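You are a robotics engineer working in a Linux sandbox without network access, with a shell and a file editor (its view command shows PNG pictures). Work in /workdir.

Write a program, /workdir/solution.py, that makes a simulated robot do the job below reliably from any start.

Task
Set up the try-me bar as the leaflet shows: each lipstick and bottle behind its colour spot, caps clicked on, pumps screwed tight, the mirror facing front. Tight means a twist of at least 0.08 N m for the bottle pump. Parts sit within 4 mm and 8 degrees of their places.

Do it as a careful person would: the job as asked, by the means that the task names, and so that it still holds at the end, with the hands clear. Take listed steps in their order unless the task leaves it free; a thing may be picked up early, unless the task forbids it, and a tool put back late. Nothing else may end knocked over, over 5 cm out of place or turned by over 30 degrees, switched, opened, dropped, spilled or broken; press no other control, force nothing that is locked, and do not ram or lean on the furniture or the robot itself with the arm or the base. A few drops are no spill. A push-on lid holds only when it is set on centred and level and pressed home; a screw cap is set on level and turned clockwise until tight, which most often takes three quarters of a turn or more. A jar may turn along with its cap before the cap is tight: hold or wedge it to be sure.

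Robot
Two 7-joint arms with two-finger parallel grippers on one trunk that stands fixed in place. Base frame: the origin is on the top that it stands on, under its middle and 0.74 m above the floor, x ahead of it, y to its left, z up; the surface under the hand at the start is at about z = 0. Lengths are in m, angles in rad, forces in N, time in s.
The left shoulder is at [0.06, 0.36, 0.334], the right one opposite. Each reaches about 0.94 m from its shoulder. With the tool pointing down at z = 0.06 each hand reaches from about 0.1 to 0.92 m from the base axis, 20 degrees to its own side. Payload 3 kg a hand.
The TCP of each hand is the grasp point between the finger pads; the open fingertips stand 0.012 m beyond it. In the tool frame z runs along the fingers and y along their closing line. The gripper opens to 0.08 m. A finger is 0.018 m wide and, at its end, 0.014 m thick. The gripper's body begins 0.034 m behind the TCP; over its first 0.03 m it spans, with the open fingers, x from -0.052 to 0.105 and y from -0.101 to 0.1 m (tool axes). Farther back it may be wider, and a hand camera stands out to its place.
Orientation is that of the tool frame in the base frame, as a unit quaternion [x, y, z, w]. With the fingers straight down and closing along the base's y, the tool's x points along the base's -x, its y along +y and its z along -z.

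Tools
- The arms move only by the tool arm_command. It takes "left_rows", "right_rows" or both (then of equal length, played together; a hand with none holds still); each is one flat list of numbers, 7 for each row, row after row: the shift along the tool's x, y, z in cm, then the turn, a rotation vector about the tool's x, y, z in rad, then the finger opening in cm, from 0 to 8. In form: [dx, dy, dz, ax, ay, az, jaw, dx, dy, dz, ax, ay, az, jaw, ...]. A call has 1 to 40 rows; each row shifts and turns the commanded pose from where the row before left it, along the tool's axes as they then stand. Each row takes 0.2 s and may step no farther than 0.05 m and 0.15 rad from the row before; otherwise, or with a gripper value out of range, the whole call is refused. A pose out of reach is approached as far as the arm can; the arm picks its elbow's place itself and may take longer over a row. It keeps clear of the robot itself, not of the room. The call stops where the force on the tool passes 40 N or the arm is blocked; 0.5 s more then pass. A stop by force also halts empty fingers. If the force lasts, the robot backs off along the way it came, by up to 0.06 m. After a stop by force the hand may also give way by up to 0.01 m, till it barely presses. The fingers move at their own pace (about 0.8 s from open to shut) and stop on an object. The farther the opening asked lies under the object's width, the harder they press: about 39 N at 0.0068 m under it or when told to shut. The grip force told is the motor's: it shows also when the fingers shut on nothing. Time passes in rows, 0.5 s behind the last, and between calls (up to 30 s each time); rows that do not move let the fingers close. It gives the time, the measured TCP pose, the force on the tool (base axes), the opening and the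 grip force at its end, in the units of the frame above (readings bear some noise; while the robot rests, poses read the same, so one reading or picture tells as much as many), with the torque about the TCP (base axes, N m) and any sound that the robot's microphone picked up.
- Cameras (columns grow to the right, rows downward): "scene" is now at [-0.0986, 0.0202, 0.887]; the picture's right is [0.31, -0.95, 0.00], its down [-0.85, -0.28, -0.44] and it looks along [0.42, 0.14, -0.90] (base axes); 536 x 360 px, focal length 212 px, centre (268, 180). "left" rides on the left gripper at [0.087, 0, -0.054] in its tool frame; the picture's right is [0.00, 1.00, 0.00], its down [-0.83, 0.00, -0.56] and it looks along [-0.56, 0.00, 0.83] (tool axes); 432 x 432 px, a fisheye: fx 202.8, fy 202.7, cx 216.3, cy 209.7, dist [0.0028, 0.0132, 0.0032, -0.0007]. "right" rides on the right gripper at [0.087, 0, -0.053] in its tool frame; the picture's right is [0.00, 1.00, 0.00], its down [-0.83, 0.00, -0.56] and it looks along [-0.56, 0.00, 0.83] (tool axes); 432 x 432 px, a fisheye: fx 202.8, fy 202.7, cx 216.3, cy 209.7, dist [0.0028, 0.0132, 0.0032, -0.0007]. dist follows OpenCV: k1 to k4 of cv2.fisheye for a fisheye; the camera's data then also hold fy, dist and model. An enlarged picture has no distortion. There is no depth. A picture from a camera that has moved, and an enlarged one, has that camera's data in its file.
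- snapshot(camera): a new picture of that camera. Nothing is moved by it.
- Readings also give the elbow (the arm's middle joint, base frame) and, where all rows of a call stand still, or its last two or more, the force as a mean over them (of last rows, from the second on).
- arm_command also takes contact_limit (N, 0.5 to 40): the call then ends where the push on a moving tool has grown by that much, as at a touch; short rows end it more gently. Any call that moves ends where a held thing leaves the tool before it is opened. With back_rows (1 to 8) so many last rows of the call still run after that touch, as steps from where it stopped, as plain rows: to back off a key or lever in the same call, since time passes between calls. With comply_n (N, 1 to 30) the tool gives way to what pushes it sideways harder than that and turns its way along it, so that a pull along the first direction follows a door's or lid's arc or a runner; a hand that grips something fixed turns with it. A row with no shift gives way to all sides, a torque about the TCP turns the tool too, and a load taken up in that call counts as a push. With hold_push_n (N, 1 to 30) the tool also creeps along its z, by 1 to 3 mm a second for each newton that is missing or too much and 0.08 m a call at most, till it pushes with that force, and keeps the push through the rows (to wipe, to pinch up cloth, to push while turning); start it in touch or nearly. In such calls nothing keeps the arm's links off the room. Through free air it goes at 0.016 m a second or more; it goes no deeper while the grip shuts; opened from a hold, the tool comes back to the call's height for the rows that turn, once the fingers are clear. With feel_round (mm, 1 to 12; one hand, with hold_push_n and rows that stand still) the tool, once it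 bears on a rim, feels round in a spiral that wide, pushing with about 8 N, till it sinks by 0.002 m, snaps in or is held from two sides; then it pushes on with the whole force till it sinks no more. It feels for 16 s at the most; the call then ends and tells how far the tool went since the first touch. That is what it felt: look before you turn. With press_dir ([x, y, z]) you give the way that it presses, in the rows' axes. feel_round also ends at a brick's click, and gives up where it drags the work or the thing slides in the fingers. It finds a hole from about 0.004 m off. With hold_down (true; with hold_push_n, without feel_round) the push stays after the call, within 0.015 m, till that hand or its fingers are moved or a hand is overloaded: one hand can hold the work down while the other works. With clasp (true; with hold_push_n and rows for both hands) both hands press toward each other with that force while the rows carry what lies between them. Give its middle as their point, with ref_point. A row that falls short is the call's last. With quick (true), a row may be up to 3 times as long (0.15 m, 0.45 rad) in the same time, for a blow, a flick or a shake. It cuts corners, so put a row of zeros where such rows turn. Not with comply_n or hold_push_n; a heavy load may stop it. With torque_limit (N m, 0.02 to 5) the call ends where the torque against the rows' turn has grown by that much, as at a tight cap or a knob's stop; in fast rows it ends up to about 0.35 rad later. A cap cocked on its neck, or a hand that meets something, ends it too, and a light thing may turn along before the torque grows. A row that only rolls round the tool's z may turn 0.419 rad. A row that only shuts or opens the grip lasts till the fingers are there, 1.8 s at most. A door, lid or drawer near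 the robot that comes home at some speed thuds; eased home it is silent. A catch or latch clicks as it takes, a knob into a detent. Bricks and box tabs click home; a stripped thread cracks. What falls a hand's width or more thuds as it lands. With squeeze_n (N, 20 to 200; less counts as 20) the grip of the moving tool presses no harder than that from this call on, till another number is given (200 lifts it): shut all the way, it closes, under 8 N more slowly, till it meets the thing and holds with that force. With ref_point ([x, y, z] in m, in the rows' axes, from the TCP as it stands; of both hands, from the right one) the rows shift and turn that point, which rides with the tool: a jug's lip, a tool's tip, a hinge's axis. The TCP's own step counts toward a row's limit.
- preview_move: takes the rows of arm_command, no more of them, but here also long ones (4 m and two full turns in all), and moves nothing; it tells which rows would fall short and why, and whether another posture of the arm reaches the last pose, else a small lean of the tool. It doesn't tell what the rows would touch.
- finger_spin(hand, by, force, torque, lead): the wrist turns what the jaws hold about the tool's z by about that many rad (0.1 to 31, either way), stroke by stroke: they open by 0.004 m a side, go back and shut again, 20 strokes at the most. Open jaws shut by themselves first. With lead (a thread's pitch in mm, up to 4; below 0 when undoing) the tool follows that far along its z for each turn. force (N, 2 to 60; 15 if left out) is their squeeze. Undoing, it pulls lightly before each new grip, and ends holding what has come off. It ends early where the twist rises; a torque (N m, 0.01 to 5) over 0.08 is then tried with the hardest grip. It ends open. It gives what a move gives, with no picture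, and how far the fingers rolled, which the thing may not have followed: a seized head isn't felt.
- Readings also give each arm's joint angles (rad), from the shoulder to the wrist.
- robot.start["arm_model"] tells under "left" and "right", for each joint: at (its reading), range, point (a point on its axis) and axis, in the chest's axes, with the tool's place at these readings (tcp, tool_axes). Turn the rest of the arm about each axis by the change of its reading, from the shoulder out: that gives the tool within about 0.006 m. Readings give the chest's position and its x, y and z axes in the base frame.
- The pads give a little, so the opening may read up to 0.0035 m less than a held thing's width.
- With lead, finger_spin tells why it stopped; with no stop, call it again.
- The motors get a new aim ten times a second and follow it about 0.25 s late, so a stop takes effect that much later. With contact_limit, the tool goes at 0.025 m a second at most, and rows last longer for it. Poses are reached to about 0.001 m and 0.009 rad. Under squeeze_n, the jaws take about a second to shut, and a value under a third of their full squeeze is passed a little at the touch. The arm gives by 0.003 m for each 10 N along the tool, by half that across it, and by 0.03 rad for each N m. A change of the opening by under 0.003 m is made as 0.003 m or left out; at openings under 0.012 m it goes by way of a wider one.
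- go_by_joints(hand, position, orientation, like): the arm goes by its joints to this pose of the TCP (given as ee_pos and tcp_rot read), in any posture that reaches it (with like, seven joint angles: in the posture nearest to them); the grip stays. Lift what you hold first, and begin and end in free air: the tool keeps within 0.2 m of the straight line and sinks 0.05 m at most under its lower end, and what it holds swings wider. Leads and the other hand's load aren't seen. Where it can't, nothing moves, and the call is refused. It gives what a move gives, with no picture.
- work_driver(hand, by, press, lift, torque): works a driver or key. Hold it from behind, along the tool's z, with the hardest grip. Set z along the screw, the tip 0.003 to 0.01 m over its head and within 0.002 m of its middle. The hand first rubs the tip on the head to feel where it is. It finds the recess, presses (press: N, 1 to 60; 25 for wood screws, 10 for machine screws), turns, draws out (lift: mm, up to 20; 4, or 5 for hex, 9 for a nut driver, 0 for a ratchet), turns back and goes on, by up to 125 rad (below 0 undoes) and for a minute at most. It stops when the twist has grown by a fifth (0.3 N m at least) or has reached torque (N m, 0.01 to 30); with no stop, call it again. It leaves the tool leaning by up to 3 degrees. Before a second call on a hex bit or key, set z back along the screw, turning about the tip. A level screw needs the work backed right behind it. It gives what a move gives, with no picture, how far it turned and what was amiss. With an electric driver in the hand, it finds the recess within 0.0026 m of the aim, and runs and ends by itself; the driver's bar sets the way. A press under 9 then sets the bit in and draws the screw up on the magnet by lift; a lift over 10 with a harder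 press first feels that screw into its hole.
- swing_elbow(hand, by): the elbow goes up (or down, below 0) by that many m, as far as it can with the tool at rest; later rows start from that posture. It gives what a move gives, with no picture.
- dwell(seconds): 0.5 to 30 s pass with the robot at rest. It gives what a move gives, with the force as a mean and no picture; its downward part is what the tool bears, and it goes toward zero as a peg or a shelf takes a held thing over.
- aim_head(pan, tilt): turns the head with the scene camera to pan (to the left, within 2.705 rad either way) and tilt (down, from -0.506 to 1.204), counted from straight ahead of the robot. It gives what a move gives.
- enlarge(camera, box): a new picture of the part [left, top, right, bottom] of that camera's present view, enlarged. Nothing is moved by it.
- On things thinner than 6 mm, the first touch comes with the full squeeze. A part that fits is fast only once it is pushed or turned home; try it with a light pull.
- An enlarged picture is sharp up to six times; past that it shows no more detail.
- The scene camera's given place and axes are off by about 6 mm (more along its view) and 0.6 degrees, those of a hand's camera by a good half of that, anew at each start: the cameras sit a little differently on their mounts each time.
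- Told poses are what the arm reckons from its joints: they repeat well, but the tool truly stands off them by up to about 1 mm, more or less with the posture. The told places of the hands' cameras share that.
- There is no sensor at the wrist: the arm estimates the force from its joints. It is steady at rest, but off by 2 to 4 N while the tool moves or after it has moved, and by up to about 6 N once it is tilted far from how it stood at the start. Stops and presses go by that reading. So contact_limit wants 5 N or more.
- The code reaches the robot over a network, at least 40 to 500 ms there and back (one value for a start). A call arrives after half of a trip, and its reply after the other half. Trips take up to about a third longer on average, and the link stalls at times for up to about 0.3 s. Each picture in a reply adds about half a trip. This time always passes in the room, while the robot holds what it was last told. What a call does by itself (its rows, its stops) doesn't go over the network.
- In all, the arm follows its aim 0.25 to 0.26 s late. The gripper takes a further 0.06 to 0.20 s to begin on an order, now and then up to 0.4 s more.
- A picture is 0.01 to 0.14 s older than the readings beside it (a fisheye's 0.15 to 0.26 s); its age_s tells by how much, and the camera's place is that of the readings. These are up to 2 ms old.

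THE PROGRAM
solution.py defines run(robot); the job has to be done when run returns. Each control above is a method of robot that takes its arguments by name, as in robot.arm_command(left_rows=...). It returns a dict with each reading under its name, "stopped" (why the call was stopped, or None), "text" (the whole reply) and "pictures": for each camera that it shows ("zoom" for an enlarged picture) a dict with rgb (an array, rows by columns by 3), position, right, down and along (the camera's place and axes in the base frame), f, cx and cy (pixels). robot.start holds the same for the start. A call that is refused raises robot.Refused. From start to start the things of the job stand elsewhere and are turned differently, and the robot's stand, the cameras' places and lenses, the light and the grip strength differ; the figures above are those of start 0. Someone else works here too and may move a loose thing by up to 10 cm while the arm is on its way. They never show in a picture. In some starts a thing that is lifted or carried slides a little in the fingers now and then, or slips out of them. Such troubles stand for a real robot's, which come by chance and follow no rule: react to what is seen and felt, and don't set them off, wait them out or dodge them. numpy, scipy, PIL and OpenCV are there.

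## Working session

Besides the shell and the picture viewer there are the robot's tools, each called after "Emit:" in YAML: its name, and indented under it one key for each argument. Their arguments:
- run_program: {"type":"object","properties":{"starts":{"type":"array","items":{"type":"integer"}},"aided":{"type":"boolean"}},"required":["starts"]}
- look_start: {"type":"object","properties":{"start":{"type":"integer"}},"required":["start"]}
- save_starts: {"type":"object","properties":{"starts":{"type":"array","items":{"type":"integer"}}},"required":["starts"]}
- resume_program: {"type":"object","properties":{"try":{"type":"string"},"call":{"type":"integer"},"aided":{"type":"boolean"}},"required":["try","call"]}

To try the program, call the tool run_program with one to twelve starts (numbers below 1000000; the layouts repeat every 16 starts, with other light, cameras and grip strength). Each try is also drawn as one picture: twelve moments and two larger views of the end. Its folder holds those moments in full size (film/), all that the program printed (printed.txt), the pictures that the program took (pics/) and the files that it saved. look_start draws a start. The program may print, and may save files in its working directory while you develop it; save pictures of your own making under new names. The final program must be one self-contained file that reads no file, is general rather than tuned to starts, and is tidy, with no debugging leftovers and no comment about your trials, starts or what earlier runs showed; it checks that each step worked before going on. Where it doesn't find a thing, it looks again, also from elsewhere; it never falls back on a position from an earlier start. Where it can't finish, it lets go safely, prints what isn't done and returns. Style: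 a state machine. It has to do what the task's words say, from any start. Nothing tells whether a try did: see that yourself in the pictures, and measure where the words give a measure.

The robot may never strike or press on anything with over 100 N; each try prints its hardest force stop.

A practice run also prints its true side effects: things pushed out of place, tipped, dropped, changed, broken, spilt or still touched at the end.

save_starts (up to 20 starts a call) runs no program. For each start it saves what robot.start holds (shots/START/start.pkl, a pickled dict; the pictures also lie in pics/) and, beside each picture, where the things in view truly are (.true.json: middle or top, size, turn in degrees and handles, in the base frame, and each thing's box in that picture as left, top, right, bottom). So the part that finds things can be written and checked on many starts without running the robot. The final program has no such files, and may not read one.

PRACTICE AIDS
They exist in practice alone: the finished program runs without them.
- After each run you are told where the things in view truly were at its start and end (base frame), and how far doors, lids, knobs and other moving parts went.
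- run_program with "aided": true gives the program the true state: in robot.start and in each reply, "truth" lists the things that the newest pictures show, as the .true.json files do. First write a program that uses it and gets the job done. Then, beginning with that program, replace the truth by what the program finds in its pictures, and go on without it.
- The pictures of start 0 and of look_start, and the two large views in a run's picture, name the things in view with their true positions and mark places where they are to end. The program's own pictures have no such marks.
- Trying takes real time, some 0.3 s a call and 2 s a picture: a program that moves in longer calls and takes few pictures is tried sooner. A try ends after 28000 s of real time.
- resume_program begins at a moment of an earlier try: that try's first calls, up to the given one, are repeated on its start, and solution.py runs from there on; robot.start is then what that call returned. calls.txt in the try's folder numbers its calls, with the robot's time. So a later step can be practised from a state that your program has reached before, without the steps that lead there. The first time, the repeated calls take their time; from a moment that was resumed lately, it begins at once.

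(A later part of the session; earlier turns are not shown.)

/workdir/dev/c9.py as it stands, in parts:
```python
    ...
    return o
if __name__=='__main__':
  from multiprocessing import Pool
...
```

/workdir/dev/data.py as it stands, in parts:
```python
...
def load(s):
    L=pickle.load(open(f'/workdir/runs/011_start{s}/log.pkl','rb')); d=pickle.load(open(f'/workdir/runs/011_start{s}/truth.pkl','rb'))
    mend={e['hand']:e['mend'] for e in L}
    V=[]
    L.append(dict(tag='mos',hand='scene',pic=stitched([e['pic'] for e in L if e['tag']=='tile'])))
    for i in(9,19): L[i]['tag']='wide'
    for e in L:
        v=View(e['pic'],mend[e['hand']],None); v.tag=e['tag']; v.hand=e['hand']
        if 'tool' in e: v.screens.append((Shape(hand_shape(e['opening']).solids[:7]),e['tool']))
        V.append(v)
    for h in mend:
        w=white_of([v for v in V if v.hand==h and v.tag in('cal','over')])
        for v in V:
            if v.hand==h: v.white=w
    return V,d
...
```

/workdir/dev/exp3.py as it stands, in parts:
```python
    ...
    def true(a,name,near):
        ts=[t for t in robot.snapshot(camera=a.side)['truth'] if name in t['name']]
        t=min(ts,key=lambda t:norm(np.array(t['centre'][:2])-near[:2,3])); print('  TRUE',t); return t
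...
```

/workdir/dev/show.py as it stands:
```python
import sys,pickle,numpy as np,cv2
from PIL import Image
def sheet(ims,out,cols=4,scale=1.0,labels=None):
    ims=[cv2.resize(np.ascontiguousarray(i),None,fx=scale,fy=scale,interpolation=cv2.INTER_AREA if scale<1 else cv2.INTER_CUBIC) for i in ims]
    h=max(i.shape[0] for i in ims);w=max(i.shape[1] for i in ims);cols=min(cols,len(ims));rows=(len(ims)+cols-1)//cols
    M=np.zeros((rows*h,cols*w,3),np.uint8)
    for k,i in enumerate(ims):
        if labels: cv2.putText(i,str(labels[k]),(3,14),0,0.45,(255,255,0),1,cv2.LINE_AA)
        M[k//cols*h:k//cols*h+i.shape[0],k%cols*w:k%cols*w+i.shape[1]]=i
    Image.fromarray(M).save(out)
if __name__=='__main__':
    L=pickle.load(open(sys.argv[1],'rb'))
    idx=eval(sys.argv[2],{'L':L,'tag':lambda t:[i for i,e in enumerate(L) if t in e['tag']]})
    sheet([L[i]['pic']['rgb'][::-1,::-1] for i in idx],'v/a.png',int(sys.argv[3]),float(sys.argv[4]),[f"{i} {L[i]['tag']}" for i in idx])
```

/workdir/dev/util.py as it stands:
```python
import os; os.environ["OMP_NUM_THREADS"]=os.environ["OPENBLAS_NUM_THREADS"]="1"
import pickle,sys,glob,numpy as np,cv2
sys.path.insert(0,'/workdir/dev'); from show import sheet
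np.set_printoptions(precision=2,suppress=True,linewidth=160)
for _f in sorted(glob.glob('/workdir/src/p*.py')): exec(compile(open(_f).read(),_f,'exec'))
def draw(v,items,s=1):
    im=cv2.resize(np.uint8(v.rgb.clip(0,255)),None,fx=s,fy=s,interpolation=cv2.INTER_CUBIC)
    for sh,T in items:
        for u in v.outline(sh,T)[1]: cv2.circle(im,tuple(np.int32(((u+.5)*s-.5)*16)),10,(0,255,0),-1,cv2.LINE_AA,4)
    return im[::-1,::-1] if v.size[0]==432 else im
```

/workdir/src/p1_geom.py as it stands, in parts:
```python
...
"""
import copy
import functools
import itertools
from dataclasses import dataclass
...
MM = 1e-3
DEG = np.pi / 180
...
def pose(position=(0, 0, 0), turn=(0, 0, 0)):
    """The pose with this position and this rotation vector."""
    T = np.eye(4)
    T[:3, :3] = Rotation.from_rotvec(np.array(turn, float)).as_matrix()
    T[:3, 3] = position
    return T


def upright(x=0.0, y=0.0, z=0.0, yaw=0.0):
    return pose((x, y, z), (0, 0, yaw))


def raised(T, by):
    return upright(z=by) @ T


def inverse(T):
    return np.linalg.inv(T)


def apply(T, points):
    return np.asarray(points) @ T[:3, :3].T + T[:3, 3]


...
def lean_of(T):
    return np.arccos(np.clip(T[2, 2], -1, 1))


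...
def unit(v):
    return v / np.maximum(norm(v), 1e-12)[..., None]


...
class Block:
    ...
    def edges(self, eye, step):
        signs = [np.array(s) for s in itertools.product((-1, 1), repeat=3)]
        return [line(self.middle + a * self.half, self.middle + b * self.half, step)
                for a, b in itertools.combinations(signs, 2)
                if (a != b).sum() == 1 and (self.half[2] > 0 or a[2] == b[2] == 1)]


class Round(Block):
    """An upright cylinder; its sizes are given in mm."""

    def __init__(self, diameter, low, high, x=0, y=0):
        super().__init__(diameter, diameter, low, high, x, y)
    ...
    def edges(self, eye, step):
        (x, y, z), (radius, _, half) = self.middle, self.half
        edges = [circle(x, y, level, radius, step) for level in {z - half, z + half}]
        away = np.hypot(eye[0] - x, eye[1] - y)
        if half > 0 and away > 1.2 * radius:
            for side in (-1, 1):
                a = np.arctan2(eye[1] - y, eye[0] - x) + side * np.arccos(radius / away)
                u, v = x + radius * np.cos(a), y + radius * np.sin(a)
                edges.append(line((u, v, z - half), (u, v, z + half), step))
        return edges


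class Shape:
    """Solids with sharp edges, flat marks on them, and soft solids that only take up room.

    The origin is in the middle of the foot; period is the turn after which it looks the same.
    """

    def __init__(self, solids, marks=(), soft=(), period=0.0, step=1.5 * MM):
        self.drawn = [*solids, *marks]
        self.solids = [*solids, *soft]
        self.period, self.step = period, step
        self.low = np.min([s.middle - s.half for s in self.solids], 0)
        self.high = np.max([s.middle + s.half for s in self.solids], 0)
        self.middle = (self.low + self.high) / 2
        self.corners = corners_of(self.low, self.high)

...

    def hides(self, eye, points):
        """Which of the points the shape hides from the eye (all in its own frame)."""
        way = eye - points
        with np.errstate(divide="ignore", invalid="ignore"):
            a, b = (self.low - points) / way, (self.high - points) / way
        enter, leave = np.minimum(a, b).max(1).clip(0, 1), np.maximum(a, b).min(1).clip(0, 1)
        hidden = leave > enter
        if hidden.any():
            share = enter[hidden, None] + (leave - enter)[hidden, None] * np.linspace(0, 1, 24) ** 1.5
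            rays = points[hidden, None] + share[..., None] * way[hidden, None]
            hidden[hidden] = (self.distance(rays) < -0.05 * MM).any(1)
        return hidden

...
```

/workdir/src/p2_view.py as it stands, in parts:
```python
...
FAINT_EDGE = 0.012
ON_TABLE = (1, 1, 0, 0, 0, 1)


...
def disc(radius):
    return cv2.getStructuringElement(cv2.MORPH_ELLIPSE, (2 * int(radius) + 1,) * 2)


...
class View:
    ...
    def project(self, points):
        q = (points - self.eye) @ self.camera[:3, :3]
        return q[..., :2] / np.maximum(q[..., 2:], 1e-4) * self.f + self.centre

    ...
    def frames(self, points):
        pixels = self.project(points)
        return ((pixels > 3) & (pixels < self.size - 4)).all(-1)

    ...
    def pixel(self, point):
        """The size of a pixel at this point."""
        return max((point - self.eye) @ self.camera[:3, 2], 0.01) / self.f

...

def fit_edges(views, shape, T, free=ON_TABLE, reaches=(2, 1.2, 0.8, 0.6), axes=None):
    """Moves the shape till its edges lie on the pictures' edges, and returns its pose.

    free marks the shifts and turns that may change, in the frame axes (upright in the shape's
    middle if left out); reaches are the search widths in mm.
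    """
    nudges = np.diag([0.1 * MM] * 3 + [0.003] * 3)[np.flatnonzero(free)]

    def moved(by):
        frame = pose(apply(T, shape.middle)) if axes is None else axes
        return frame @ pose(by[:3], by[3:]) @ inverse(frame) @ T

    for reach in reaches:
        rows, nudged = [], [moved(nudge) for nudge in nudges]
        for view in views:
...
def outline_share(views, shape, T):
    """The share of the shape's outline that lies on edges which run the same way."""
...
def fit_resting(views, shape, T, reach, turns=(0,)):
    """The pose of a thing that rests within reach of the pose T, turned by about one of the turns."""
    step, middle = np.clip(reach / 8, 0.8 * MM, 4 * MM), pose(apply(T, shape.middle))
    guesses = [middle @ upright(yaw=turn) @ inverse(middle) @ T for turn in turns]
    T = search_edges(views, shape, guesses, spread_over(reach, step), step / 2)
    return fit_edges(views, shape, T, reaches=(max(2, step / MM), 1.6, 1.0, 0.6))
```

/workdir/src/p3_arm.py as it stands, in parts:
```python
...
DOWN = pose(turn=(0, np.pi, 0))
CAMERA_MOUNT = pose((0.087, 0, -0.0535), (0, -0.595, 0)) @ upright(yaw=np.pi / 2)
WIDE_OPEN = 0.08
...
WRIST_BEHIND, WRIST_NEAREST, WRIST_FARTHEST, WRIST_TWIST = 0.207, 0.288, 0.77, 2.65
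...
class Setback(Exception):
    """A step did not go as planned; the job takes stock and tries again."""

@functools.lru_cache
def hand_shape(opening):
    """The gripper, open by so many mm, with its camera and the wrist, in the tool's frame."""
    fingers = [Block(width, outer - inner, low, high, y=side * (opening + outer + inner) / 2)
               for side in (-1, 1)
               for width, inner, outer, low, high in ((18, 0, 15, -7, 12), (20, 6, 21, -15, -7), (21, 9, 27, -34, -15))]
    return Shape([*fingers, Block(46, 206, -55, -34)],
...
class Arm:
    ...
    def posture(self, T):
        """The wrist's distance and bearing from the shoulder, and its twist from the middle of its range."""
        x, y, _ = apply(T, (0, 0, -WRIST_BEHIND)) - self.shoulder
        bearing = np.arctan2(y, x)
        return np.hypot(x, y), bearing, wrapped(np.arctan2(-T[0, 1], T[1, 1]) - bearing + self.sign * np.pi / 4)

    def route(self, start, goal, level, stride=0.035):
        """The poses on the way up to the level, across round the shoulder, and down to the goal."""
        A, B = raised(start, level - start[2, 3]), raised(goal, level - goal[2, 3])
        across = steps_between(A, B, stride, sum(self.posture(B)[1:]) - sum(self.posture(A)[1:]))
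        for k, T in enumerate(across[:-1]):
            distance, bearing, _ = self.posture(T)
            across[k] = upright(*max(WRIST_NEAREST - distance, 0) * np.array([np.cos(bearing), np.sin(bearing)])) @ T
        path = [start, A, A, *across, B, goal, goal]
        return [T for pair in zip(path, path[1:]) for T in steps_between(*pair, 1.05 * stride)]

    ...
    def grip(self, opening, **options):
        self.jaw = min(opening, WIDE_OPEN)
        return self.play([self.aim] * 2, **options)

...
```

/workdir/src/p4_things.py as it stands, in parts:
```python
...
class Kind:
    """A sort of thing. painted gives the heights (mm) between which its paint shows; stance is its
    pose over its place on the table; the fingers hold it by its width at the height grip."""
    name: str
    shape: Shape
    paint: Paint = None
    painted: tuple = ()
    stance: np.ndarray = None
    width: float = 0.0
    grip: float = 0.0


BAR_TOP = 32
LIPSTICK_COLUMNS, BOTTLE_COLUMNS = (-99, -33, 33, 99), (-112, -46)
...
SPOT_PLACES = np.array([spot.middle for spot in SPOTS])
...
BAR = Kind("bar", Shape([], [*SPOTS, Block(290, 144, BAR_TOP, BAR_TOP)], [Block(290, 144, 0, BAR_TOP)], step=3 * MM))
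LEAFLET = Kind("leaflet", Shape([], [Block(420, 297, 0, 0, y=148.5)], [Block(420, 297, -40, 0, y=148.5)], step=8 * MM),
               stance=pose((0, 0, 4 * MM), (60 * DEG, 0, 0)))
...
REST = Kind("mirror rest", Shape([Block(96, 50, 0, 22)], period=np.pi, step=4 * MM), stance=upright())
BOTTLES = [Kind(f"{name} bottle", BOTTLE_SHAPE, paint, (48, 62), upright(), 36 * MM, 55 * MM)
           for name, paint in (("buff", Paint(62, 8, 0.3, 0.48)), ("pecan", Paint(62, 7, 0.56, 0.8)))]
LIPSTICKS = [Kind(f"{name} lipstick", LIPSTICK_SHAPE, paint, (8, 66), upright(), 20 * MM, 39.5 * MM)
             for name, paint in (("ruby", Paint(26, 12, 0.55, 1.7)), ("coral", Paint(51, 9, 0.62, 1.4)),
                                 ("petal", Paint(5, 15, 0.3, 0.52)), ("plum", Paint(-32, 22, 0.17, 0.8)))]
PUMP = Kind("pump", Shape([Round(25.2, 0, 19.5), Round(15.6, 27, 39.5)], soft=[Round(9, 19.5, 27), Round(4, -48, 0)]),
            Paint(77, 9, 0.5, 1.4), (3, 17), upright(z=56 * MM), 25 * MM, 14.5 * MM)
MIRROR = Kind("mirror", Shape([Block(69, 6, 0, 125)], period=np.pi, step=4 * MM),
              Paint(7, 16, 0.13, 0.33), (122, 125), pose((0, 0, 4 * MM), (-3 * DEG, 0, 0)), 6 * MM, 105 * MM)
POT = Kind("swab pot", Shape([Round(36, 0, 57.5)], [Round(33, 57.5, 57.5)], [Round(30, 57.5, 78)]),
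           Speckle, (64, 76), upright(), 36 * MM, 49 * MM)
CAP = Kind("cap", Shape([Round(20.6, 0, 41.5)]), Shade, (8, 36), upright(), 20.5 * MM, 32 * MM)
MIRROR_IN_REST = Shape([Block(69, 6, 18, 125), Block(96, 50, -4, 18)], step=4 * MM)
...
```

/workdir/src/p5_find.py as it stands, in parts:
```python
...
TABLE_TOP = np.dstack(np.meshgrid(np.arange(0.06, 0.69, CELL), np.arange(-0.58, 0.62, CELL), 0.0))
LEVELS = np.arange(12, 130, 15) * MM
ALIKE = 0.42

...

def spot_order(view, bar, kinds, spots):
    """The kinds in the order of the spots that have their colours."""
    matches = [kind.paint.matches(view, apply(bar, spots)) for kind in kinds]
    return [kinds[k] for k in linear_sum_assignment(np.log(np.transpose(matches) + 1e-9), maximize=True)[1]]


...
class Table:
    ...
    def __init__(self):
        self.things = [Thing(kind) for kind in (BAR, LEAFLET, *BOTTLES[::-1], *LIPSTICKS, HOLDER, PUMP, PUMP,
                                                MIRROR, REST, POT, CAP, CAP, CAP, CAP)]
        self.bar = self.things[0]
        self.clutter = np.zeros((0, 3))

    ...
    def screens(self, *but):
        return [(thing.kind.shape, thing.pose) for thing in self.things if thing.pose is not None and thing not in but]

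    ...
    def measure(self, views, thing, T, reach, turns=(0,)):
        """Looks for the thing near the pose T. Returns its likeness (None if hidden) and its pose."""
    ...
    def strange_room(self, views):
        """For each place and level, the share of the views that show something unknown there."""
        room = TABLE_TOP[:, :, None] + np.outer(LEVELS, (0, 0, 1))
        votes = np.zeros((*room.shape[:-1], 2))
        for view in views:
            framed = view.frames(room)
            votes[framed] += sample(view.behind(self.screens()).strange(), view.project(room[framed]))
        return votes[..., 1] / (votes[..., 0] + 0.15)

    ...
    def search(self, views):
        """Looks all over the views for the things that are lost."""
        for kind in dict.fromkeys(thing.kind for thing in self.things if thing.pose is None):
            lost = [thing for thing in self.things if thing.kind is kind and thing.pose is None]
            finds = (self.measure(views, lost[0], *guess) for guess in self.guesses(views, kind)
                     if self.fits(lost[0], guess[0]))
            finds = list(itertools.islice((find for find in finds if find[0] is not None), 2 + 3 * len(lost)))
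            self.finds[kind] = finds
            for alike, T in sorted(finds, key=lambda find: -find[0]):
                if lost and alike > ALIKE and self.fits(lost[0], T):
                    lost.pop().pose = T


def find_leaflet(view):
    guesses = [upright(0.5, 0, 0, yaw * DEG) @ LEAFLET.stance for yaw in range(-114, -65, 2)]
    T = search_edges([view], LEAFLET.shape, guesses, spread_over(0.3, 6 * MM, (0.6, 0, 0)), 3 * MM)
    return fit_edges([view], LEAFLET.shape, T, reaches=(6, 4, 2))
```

View /workdir/v/a.png

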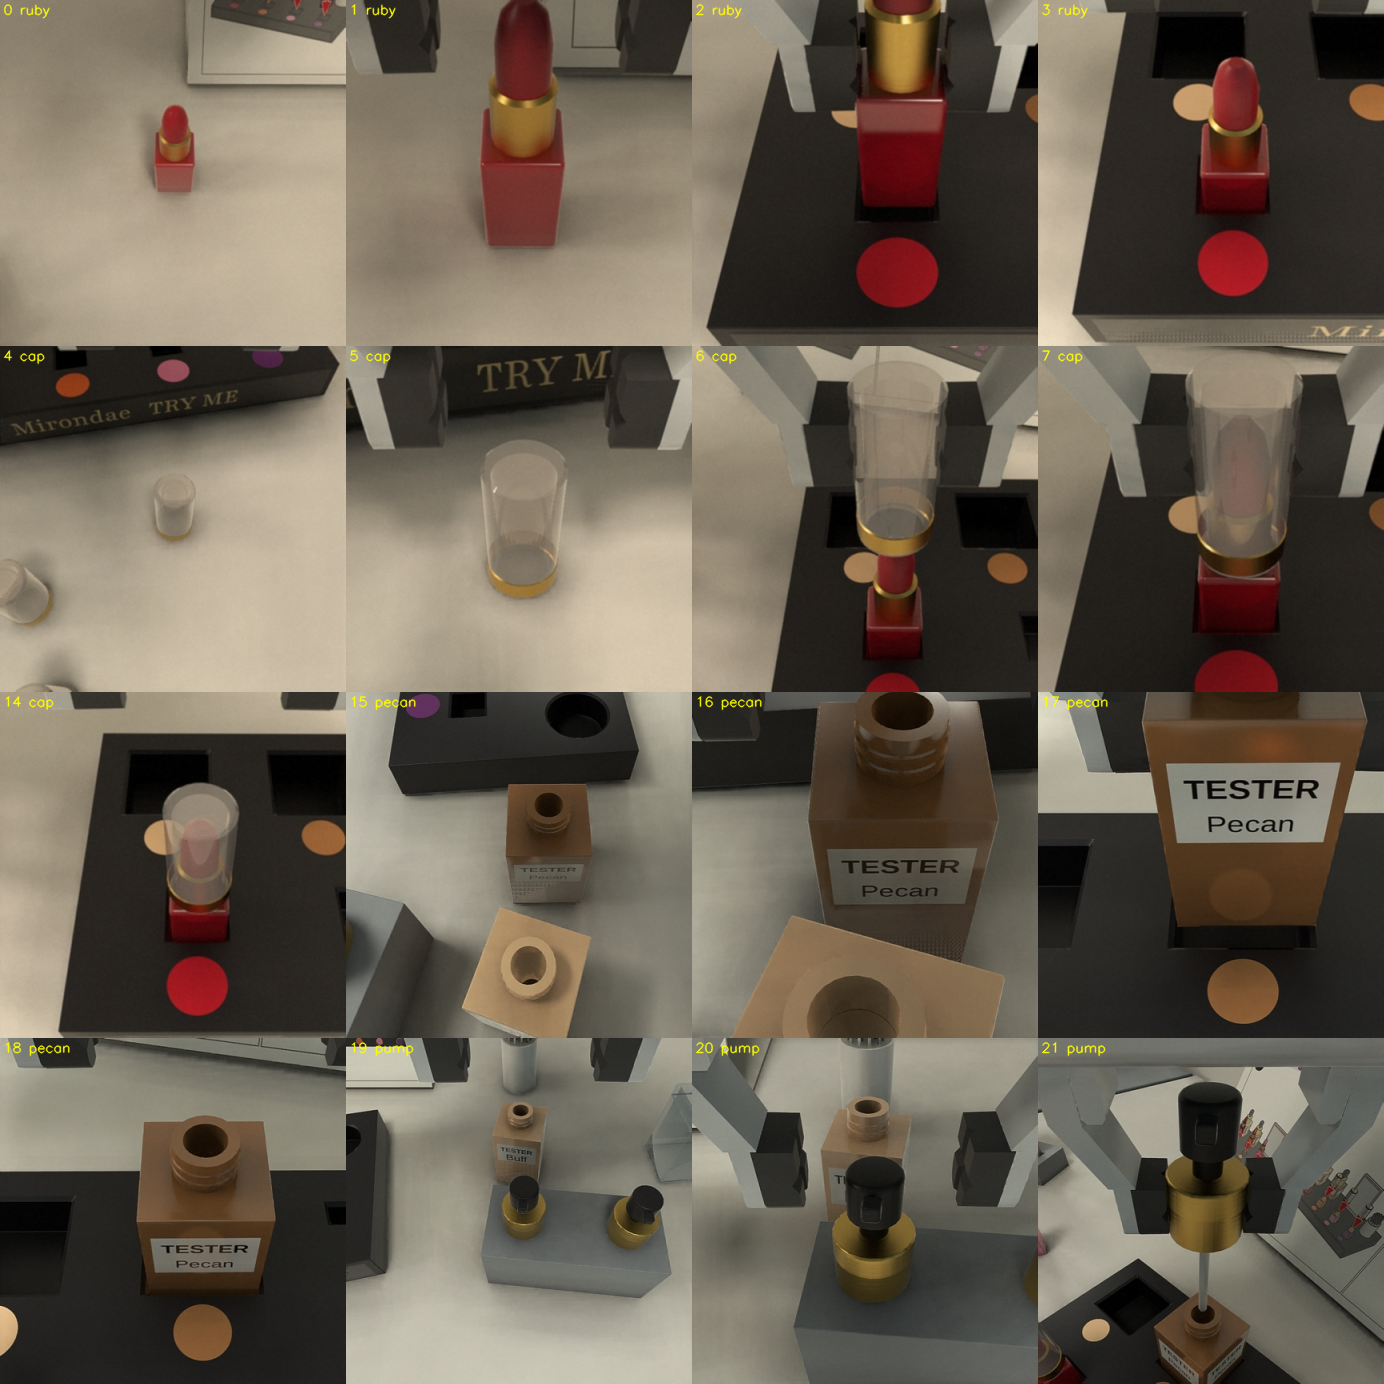

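```bash
cd /workdir && grep -n -m3 -B3 finger_spin runs/012_start6/calls.txt | cut -c1-160; cat > solution.py <<'E'
import numpy as np
def run(robot):
    r=robot.dwell(seconds=0.5); print(r['t'],r['right_joint angles'][-1])
    for by in (0.5,0.8,1.2,1.5,3.0):
        r=robot.finger_spin(hand='right',by=by,force=20,torque=0.12,lead=3)
        print(by,r['t'],r['right_joint angles'][-1],r['right_ee_pos'],[l for l in r['text'].split('\n') if not l.startswith(('t:','left','right','chest','head'))])
    print(list(r))
E
```

```text
108-108 145.1 s enlarge
109-109 145.3 s snapshot
110-110 146.8 s arm_command
111:111 154.6 s finger_spin
112-112 158.6 s arm_command
113:113 166.5 s finger_spin
114-114 170.5 s arm_command
115:115 178.3 s finger_spin
```

Emit:
resume_program:
  try: "012_start6"
  call: 110

```text
start 6: the program ran to its end; ended at 214 s after 6 calls; force stops 0; side effects: none; picture: runs/013_start6/film.png
truly, at the start (base frame, m): try-me bar middle [0.382, 0.073, 0.016], turned -78.0 degrees; ruby tester lipstick middle [0.482, 0.341, 0.035], turned -90.0 degrees; coral tester lipstick middle [0.302, 0.306, 0.035], turned -103.0 degrees; petal tester lipstick middle [0.355, 0.327, 0.035], turned -107.0 degrees; plum tester lipstick middle [0.229, 0.253, 0.035], turned -43.0 degrees; buff tester bottle middle [0.438, -0.183, 0.037], turned -11.0 degrees; pecan tester bottle middle [0.437, -0.122, 0.037], turned -82.0 degrees; tester mirror middle [0.393, 0.485, 0.067], turned -57.0 degrees; swab pot middle [0.556, -0.183, 0.039], turned 88.0 degrees; lipstick cap middle [0.193, 0.102, 0.021], turned 28.0 degrees; lipstick cap middle [0.216, 0.177, 0.021], turned 35.0 degrees; lipstick cap middle [0.238, 0.028, 0.021], turned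 73.0 degrees; lipstick cap middle [0.146, 0.08, 0.021], turned -89.0 degrees; bottle pump middle [0.357, -0.185, 0.052], turned -96.0 degrees; bottle pump middle [0.35, -0.248, 0.052], turned -96.0 degrees; try-me bar leaflet middle [0.642, 0.122, 0.133], turned -90.0 degrees
truly, at the end (base frame, m): try-me bar middle [0.382, 0.073, 0.016], turned -78.0 degrees; ruby tester lipstick middle [0.334, 0.164, 0.051], turned -78.0 degrees; coral tester lipstick middle [0.302, 0.306, 0.035], turned -103.0 degrees; petal tester lipstick middle [0.355, 0.327, 0.035], turned -107.0 degrees; plum tester lipstick middle [0.229, 0.253, 0.035], turned -43.0 degrees; buff tester bottle middle [0.438, -0.183, 0.037], turned -11.0 degrees; pecan tester bottle middle [0.412, 0.127, 0.047], turned -170.0 degrees; tester mirror middle [0.393, 0.485, 0.067], turned -57.0 degrees; swab pot middle [0.556, -0.183, 0.039], turned 88.0 degrees; lipstick cap middle [0.193, 0.102, 0.021], turned 28.0 degrees; lipstick cap middle [0.216, 0.177, 0.021], turned 35.0 degrees; lipstick cap middle [0.334, 0.164, 0.073], turned 86.0 degrees; lipstick cap middle [0.146, 0.08, 0.021], turned -89.0 degrees; bottle pump middle [0.412, 0.127, 0.071], turned -81.0 degrees; bottle pump middle [0.35, -0.248, 0.052], turned -96.0 degrees; try-me bar leaflet middle [0.642, 0.122, 0.133], turned -90.0 degrees
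147.8 -0.127
0.5 153.7 0.368 [0.4118, 0.1256, 0.092] ['fingers rolled: 0.506', 'strokes: 1']
0.8 160.4 1.127 [0.4117, 0.1256, 0.0916] ['fingers rolled: 0.803', 'strokes: 1']
1.2 175.5 1.279 [0.4111, 0.1263, 0.0908] ['fingers rolled: 1.204', 'strokes: 2']
1.5 190.6 1.693 [0.4109, 0.127, 0.0898] ['fingers rolled: 1.501', 'strokes: 2']
3.0 214.4 1.511 [0.4112, 0.1268, 0.0884] ['fingers rolled: 3.002', 'strokes: 3']
['stopped', 'text', 't', 'left_ee_pos', 'left_tcp_rot', 'left_force', 'left_mean force', 'left_wrist_torque', 'left_opening', 'left_gripper_force', 'left_joint angles', 'left_elbow', 'right_ee_pos', 'right_tcp_rot', 'right_force', 'right_mean force', 'right_wrist_torque', 'right_opening', 'right_gripper_force', 'right_joint angles', 'right_elbow', 'chest position', 'chest axes', 'head pan, tilt', 'fingers rolled', 'strokes', 'pictures']
```

```bash
cd /workdir && python3 - <<'E'
import re
def sub(path, old, new, count=1):
    s=open(path).read(); assert old in s,(path,old); open(path,'w').write(s.replace(old,new,count))
sub('src/p1_geom.py','import copy\nimport functools','import copy\nimport enum\nimport functools')
sub('src/p1_geom.py','''                if (a != b).sum() == 1 and (self.half[2] > 0 or a[2] == b[2] == 1)]
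''','''                if (a != b).sum() == 1 and (self.half[2] > 0 or a[2] == b[2] == 1)]

    def skin(self, step):
        ticks = [np.linspace(-half, half, int(2 * half / step) + 2) for half in self.half]
        faces = [np.meshgrid(*(t[[0, -1]] if k == axis else t for k, t in enumerate(ticks))) for axis in range(3)]
        return self.middle + np.concatenate([np.stack(face, -1).reshape(-1, 3) for face in faces])
''')
sub('src/p1_geom.py','''        return edges

''','''        return edges

    def skin(self, step):
        p = super().skin(step) - self.middle
        return self.middle + np.c_[unit(p[:, :2]) * np.abs(p[:, :2]).max(1)[:, None], p[:, 2]]

''')
sub('src/p1_geom.py','period=0.0, step','period=2 * np.pi, step')
sub('src/p1_geom.py','period is the turn after which it looks the same.','period is the turn after which it looks the same (0: round).')
sub('src/p1_geom.py','''    def hides(self, eye, points):''','''    @functools.lru_cache
    def skin(self, step):
        """Points all over its surface, about step apart."""
        return np.concatenate([s.skin(step) for s in self.solids])

    def hides(self, eye, points):''')
sub('src/p2_view.py','ON_TABLE = (1, 1, 0, 0, 0, 1)\n','')
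sub('src/p2_view.py','free=ON_TABLE','free=None')
sub('src/p2_view.py','''    free marks the shifts and turns that may change, in the frame axes (upright in the shape's
    middle if left out); reaches are the search widths in mm.
    """
''','''    free marks the shifts and turns that may change, in the frame axes; if these are left out, the
    shape moves as on a table. reaches are the search widths in mm.
    """
    if free is None:
        free = (1, 1, 0, 0, 0, shape.period > 0 or lean_of(T) > 0.5)
''')
s=open('src/p4_things.py').read()
s=s.replace('''pose over its place on the table; the fingers hold it by its width at the height grip."""''','''pose over its place on the table; the fingers hold it by its width at one of the heights grips (mm)."""''')
s=s.replace('    grip: float = 0.0\n','    grips: tuple = ()\n')
s=s.replace('36 * MM, 55 * MM','36 * MM, (55, 64)').replace('20 * MM, 39.5 * MM','19.5 * MM, (41,)').replace('25 * MM, 14.5 * MM','25 * MM, (14.5,)').replace('6 * MM, 105 * MM','6 * MM, (110, 116)').replace('36 * MM, 49 * MM','36 * MM, (51, 58)').replace('20.5 * MM, 32 * MM','20.5 * MM, (32, 40)')
s=s.replace('''Shape([Round(25.2, 0, 19.5), Round(15.6, 27, 39.5)], soft=[Round(9, 19.5, 27), Round(4, -48, 0)]),''','''Shape([Round(25.2, 0, 19.5), Round(15.6, 27, 39.5), Round(4, -48, 0)], [], [Round(9, 19.5, 27)], 0),''')
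s=s.replace('[Round(30, 57.5, 78)]),','[Round(30, 57.5, 78)], 0),').replace('Shape([Round(20.6, 0, 41.5)])','Shape([Round(20.6, 0, 41.5)], period=0)')
open('src/p4_things.py','w').write(s)
E
python3 dev/show.py runs/012_start6/log.pkl "[5,6,21]" 3 1.2; python3 - <<'E'
import json,glob
for s in range(16):
    T={}
    for f in glob.glob(f'/workdir/shots/{s}/**/*.true.json',recursive=True):
        d=json.load(open(f)); 
        for t in (d if isinstance(d,list) else d.get('things',d)): T[(t['name'],tuple(t.get('centre',t.get('top',[]))))]=t
    print(s,len(T),end='; ')
print(list(T.values())[:3])
E
ls shots/0 shots/0/*
```

```text
0 14; 1 16; 2 16; 3 16; 4 16; 5 16; 6 16; 7 16; 8 16; 9 15; 10 16; 11 16; 12 14; 13 16; 14 16; 15 16; [{'name': 'try-me bar', 'centre': [0.327, 0.017, 0.016], 'size': [0.29, 0.144, 0.032], 'yaw': -92.0, 'tilt': 0, 'foot_top_z': [0.0, 0.032], 'box': [6, -19, 136, 68]}, {'name': 'ruby tester lipstick', 'centre': [0.358, 0.317, 0.035], 'size': [0.02, 0.02, 0.07], 'yaw': -74.0, 'tilt': 0, 'foot_top_z': [0.0, 0.071], 'box': [218, -27, 240, -8]}, {'name': 'coral tester lipstick', 'centre': [0.201, 0.173, 0.035], 'size': [0.02, 0.02, 0.07], 'yaw': -133.0, 'tilt': 0, 'foot_top_z': [0.0, 0.071]}]
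shots/0/start.pkl

shots/0:
pics
start.pkl

shots/0/pics:
000_left.json
000_left.png
000_left.true.json
000_right.json
000_right.png
000_right.true.json
000_scene.json
000_scene.png
000_scene.true.json
```

View /workdir/v/a.png

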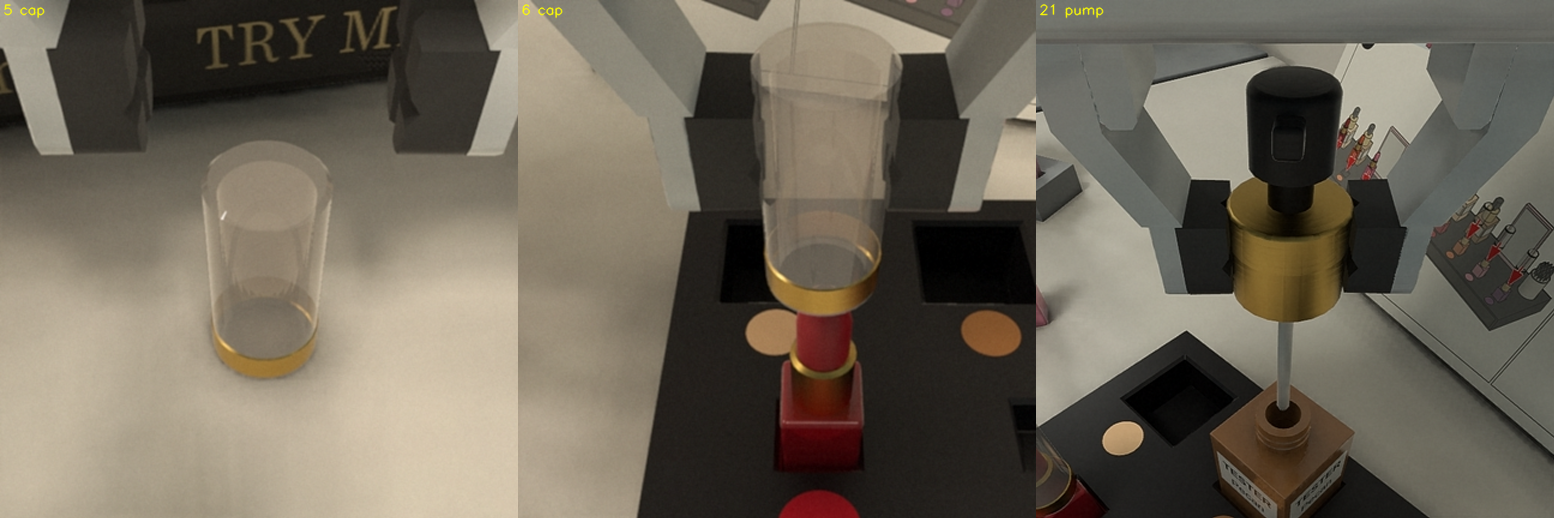

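```bash
cd /workdir && python3 - <<'E'
def sub(path, old, new, count=1):
    s=open(path).read(); assert old in s,(path,old); open(path,'w').write(s.replace(old,new,count))
p='src/p5_find.py'
s=open(p).read()
i=s.index('\n\ndef find_leaflet'); leaf=s[i:]; s=s[:i]
s=s.replace('\n\ndef spot_order', leaf+'''

def calibrate(camera, views, bar, doubt):
    """Mends the camera, and its views, from the bar's spots. Returns the bar's pose, which may be off by doubt."""
    sights = []
    for view in views:
        T = fit_resting([view], BAR.shape, bar, 25 * MM)
        T = fit_edges([view], BAR.shape, T, [1] * 6, (4, 3, 2, 1.2, 0.8, 0.6))
        if outline_share([view], BAR.shape, T) > 0.5:
            sights.append((view, view.project(apply(T, SPOT_PLACES))))
    if 2 * len(sights) <= len(views):
        raise Setback(f"the {camera.name} camera does not show the bar well enough")

    def misses(x):
        spots = apply(bar @ upright(x[6], x[7], 0, x[8]), SPOT_PLACES)
        for view in views:
            view.camera = view.told @ pose(x[:3], x[3:6])
        return np.concatenate([x[:3] / (6 * MM), x[3:6] / (0.6 * DEG), x[6:] / doubt,
                               *((view.project(spots) - pixels).ravel() * view.pixel(spots.mean(0)) / (0.3 * MM)
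                                 for view, pixels in sights)])

    x = least_squares(misses, np.zeros(9), x_scale=MM, loss="soft_l1").x
    colours = np.concatenate([view.rgb[::4, ::4].reshape(-1, 3) for view in views])
    camera.mend = pose(x[:3], x[3:6])
    camera.white[:] = np.median(colours[colours.sum(1) > np.median(colours.sum(1))], 0)
    return bar @ upright(x[6], x[7], 0, x[8])


def spot_order''')
s=s.replace("            self.finds[kind] = finds\n","")
s=s.replace("        self.bar = self.things[0]\n","        self.bar, self.leaflet = self.things[:2]\n")
s=s.replace("for thing in self.things if thing.pose is None):\n            lost","for thing in self.things[2:] if thing.pose is None):\n            lost")
s+='''
    def review(self, views, things):
        """Measures again those of the things that the views should show; what is not there is lost."""
        for thing in things:
            alike, T = self.measure(views, thing, thing.pose, 8 * MM, (0, -8 * DEG, 8 * DEG))
            if alike is not None:
                thing.pose = T if alike > STILL_ALIKE else None

    def map_clutter(self, views):
        """Notes the room that unknown things take up."""
        filled = np.minimum.accumulate(self.strange_room(views) > 0.6, -1)
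        points = ROOM[ndimage.binary_opening(filled, np.ones((4, 4, 1)))]
        for shape, T in self.screens():
            points = points[shape.distance(apply(inverse(T), points)) > 25 * MM]
        self.clutter = points + (0, 0, 15 * MM)
'''
s=s.replace('''LEVELS = np.arange(12, 130, 15) * MM
ALIKE = 0.42''','''ROOM = TABLE_TOP[:, :, None] + np.outer(np.arange(12, 130, 15), (0, 0, MM))
ALIKE, STILL_ALIKE = 0.42, 0.3''')
s=s.replace('''        room = TABLE_TOP[:, :, None] + np.outer(LEVELS, (0, 0, 1))
        votes = np.zeros((*room.shape[:-1], 2))''','''        votes = np.zeros((*ROOM.shape[:-1], 2))''').replace('view.frames(room)','view.frames(ROOM)').replace('room[framed]','ROOM[framed]')
open(p,'w').write(s)

p='src/p3_arm.py'
sub(p,'''        for k, T in enumerate(across[:-1]):
            distance, bearing, _ = self.posture(T)
            across[k] = upright(*max(WRIST_NEAREST - distance, 0) * np.array([np.cos(bearing), np.sin(bearing)])) @ T
        path = [start, A, A, *across, B, goal, goal]
''','''        path = [start, A, A, *map(self.within_reach, across[:-1]), B, B, goal, goal]
''')
sub(p,'''    def route(self,''','''    def within_reach(self, T):
        """The pose T, moved out from the shoulder if it is too near to it."""
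        distance, bearing, _ = self.posture(T)
        return upright(*max(WRIST_NEAREST - distance, 0) * np.array([np.cos(bearing), np.sin(bearing)])) @ T

    def route(self,''')
E
cat > src/p6_plan.py <<'E'


# ---------------------------------------------------------------- planning

TILTS = np.array([0, 12, 24, 36]) * DEG
JAW_SLACK, RELEASE_SLACK = 14 * MM, 9 * MM
STROKE = 1.0


@dataclass(eq=False)
class Place:
    """Where a thing belongs. seat is its pose in the bar's frame; it enters at the height entry over
    that, and rests at the height loose till it is fastened; on is the place that has to be done first."""
    kind: Kind
    seat: np.ndarray
    entry: float = 0.0
    loose: float = 0.0
    on: "Place" = None
    thing: Thing = None
    done: bool = False
    setbacks: int = 0

    @property
    def name(self):
        return f"{self.kind.name} of the {self.on.name}" if self.on else self.kind.name


def leaflet_steps(view, bar):
    """The places of the bar, step by step in the leaflet's order."""
    def pocket(kind, x, y, floor):
        return Place(kind, upright(x * MM, y * MM, floor * MM), (BAR_TOP - floor) * MM)

    bottles = [pocket(kind, x, 40, 10) for kind, x in zip(spot_order(view, bar, BOTTLES, SPOT_PLACES[4:]), BOTTLE_COLUMNS)]
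    lipsticks = [pocket(kind, x, -28, 16)
                 for kind, x in zip(spot_order(view, bar, LIPSTICKS, SPOT_PLACES[:4]), LIPSTICK_COLUMNS)]
    pumps = [Place(PUMP, raised(bottle.seat, 62 * MM), 59 * MM, 6 * MM, bottle) for bottle in bottles]
    caps = [Place(CAP, raised(lipstick.seat, 36 * MM), 35 * MM, 1 * MM, lipstick) for lipstick in lipsticks]
    return [bottles, pumps, [pocket(POT, 112, 40, 12)], [pocket(MIRROR, 36, 52, 10)], lipsticks, caps]


class Relief:
    """How high the given points stand over each place of the table, with wider and wider margins."""

    CELL, LOW, SIZE = 2 * MM, np.array([-0.1, -0.8]), np.array([500, 800])
    ASIDE = np.array([2, 4, 6, 10, 16, 24]) * MM
    ABOVE = np.array([1, 2, 3, 6, 12, 20]) * MM
    COSTS = np.array([np.inf, 12, 6, 3, 2, 1])

    def __init__(self, points):
        layers = [np.zeros(self.SIZE, np.float32)]
        np.maximum.at(layers[0], self.cells(points), np.float32(points[:, 2]))
        for more in np.diff(self.ASIDE, prepend=0):
            layers.append(cv2.dilate(layers[-1], disc(round(more / self.CELL))))
        self.layers = np.dstack(layers[1:])

    def cells(self, points):
        return tuple(np.int32((points[:, :2] - self.LOW) / self.CELL).clip(0, self.SIZE - 1).T)

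    def sunk(self, points):
        """For each margin aside, how far the points reach under the relief."""
        return (self.layers[self.cells(points)] - points[:, 2:]).max(0)

    def rise(self, points):
        """How far the points have to rise to be well clear."""
        return max(self.sunk(points)[-1] + self.ABOVE[-1], 0)

    def crowding(self, T, opening):
        """A cost for the hand in the pose T that grows as it nears things; infinite where it would touch."""
        skin = hand_shape(round(opening / MM)).skin(8 * MM)
        points, tips = apply(T, skin), skin[:, 2] > 0
        near = (self.sunk(points[tips]) > -MM) | (self.sunk(points[~tips]) > -self.ABOVE)
        return self.COSTS[near].sum()

    def blinds(self, T, point):
        """Whether something hides the point from the camera of a hand in the pose T."""
        return self.sunk(np.linspace((T @ CAMERA_MOUNT)[:3, 3], point, 30)[:-3])[0] > 0


def strain(arm, T):
    """A cost for the pose T that grows towards the arm's limits; infinite beyond them."""
    distance, _, twist = arm.posture(T)
    spare = min(distance - WRIST_NEAREST, (WRIST_FARTHEST - distance) / 5, (WRIST_TWIST - abs(twist)) / 10)
    return 1.5 * np.exp(-spare / 0.025) if spare > 0 and lean_of(T @ DOWN) < 56 * DEG else np.inf


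@functools.lru_cache
def holds(kind):
    """The ways to hold a thing of this kind: the tool's pose in the thing's frame, each with a cost."""
    hand, found = Shape(hand_shape(round(WIDE_OPEN / MM)).solids), []
    for (rank, height), tilt, yaw in itertools.product(enumerate(kind.grips), TILTS, (0, np.pi)[:1 + (kind is MIRROR)]):
        hold = upright(z=height * MM, yaw=yaw) @ DOWN @ pose(turn=(0, tilt, 0))
        if hand.distance(apply(inverse(hold), kind.shape.skin(2 * MM))).min() > 1.5 * MM:
            found.append((hold, 2.5 * rank + 8 * tilt))
    return found


def spins(kind):
    """The turns about its own axis that make no difference to a thing of this kind."""
    step = 2 * np.pi if kind is MIRROR else kind.shape.period or 15 * DEG
    return [upright(yaw=yaw) for yaw in np.arange(0, 2 * np.pi - DEG, step)]


@dataclass
class Plan:
    """How a thing gets to a place: the tool's pose in the thing's frame, and the thing's turn in its seat."""
    cost: float
    arm: Arm
    thing: Thing
    place: Place
    hold: np.ndarray
    spin: np.ndarray = None


def pick_cost(arm, relief, thing, hold):
    T = thing.pose @ hold
    cost = strain(arm, T)
    if cost < np.inf:
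        cost += relief.crowding(T, thing.kind.width + JAW_SLACK) + 3 * relief.blinds(T, raised(thing.pose, 8 * MM)[:3, 3])
    return cost


def place_cost(arm, relief, bar, place, hold):
    T = bar @ place.seat @ hold
    cost = strain(arm, T)
    if cost < np.inf:
        cost += relief.crowding(T, place.kind.width + RELEASE_SLACK) + 2 * (1 + T[:3, 0] @ bar[:3, 1])
    return cost


def cheapest(cost, options):
    return min(((cost(option), option) for option in options), key=lambda pair: pair[0])


def carry_plans(arms, relief, bar, thing, places):
    """The best plan for each arm, hold and place."""
    for arm, (hold, awkward) in itertools.product(arms, holds(thing.kind)):
        picking, taken = cheapest(lambda spin: pick_cost(arm, relief, thing, spin @ hold), spins(thing.kind))
        for place in places if picking < np.inf else ():
            placing, given = cheapest(lambda spin: place_cost(arm, relief, bar, place, spin @ hold), spins(thing.kind))
            yield Plan(awkward + picking + placing, arm, thing, place, taken @ hold, given @ inverse(taken))


def screw_plans(arms, relief, place):
    """The plans to grip a pump that sits on its bottle, with room for the strokes."""
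    hold, _ = holds(PUMP)[0]
    for arm, spin in itertools.product(arms, spins(PUMP)):
        sweep = [place.thing.pose @ spin @ upright(yaw=-share * STROKE) @ hold for share in np.linspace(-0.2, 1.6, 7)]
        cost = np.mean([strain(arm, T) + relief.crowding(T, PUMP.width + JAW_SLACK) for T in sweep])
        yield Plan(cost, arm, place.thing, place, spin @ hold)
E
cat > dev/lay.py <<'E'
from util import *
import json
def layout(s):
    T={}
    for f in glob.glob(f'/workdir/shots/{s}/pics/*.true.json'):
        for t in json.load(open(f)): T[(t['name'],tuple(t['centre']))]=t
    f=f'/workdir/runs/011_start{s}/truth.pkl'
    if len(T)<16 and os.path.exists(f):
        for t in pickle.load(open(f,'rb'))['truth']: T[(t['name'],tuple(t['centre']))]=t
    return list(T.values())
def short(n): return n.replace(' tester','').replace('tester ','').replace('bottle pump','pump').replace('lipstick cap','cap').replace('try-me bar leaflet','leaflet').replace('try-me ','')
def true_pose(t,kind=None):
    T=upright(t['centre'][0],t['centre'][1],t['foot_top_z'][0],t['yaw']*DEG)
    if kind is LEAFLET: T=T@upright(y=-.096)@LEAFLET.stance
    if kind is MIRROR and T[2,3]<.006: T=T@upright(y=-.0033,z=-.004)@MIRROR.stance
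    if kind is PUMP: T=raised(T,.048)
    return T
if __name__=='__main__':
    for s in range(16):
        L=layout(s); print(s,[(short(t['name']),t['centre'][:2],t['size'],t['yaw']) for t in L if 'case' in t['name'] or 'holder' in t['name'] or 'rest' in t['name']], len(L))
E
python3 - <<'E'
import json
d=json.load(open('/workdir/shots/0/pics/000_scene.true.json')); print(type(d), d.keys() if isinstance(d,dict) else len(d)); print(str(d)[-900:])
E
```

```text
<class 'dict'> dict_keys(['time_s', 'things'])
x': [339, 138, 351, 150]}, {'name': 'bottle pump', 'centre': [0.185, -0.155, 0.052], 'size': [0.026, 0.026, 0.088], 'yaw': -52.0, 'tilt': 0, 'foot_top_z': [0.008, 0.096], 'box': [326, 220, 334, 228]}, {'name': 'bottle pump', 'centre': [0.224, -0.206, 0.052], 'size': [0.026, 0.026, 0.088], 'yaw': -52.0, 'tilt': 0, 'foot_top_z': [0.008, 0.096], 'box': [341, 215, 349, 223]}, {'name': 'mirror rest', 'centre': [0.413, 0.469, 0.011], 'size': [0.096, 0.05, 0.022], 'yaw': -95.0, 'tilt': 0, 'foot_top_z': [0.0, 0.022], 'box': [202, 140, 224, 153]}, {'name': 'try-me bar leaflet', 'centre': [0.589, 0.127, 0.133], 'size': [0.42, 0.193, 0.265], 'yaw': -90.0, 'tilt': 0, 'foot_top_z': [0.0, 0.265], 'box': [243, 78, 347, 163]}, {'name': 'broad security case', 'centre': [0.445, -0.39, 0.038], 'size': [0.069, 0.043, 0.076], 'yaw': -86.0, 'tilt': 0, 'foot_top_z': [0.0, 0.076], 'box': [380, 178, 405, 196]}]}
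```

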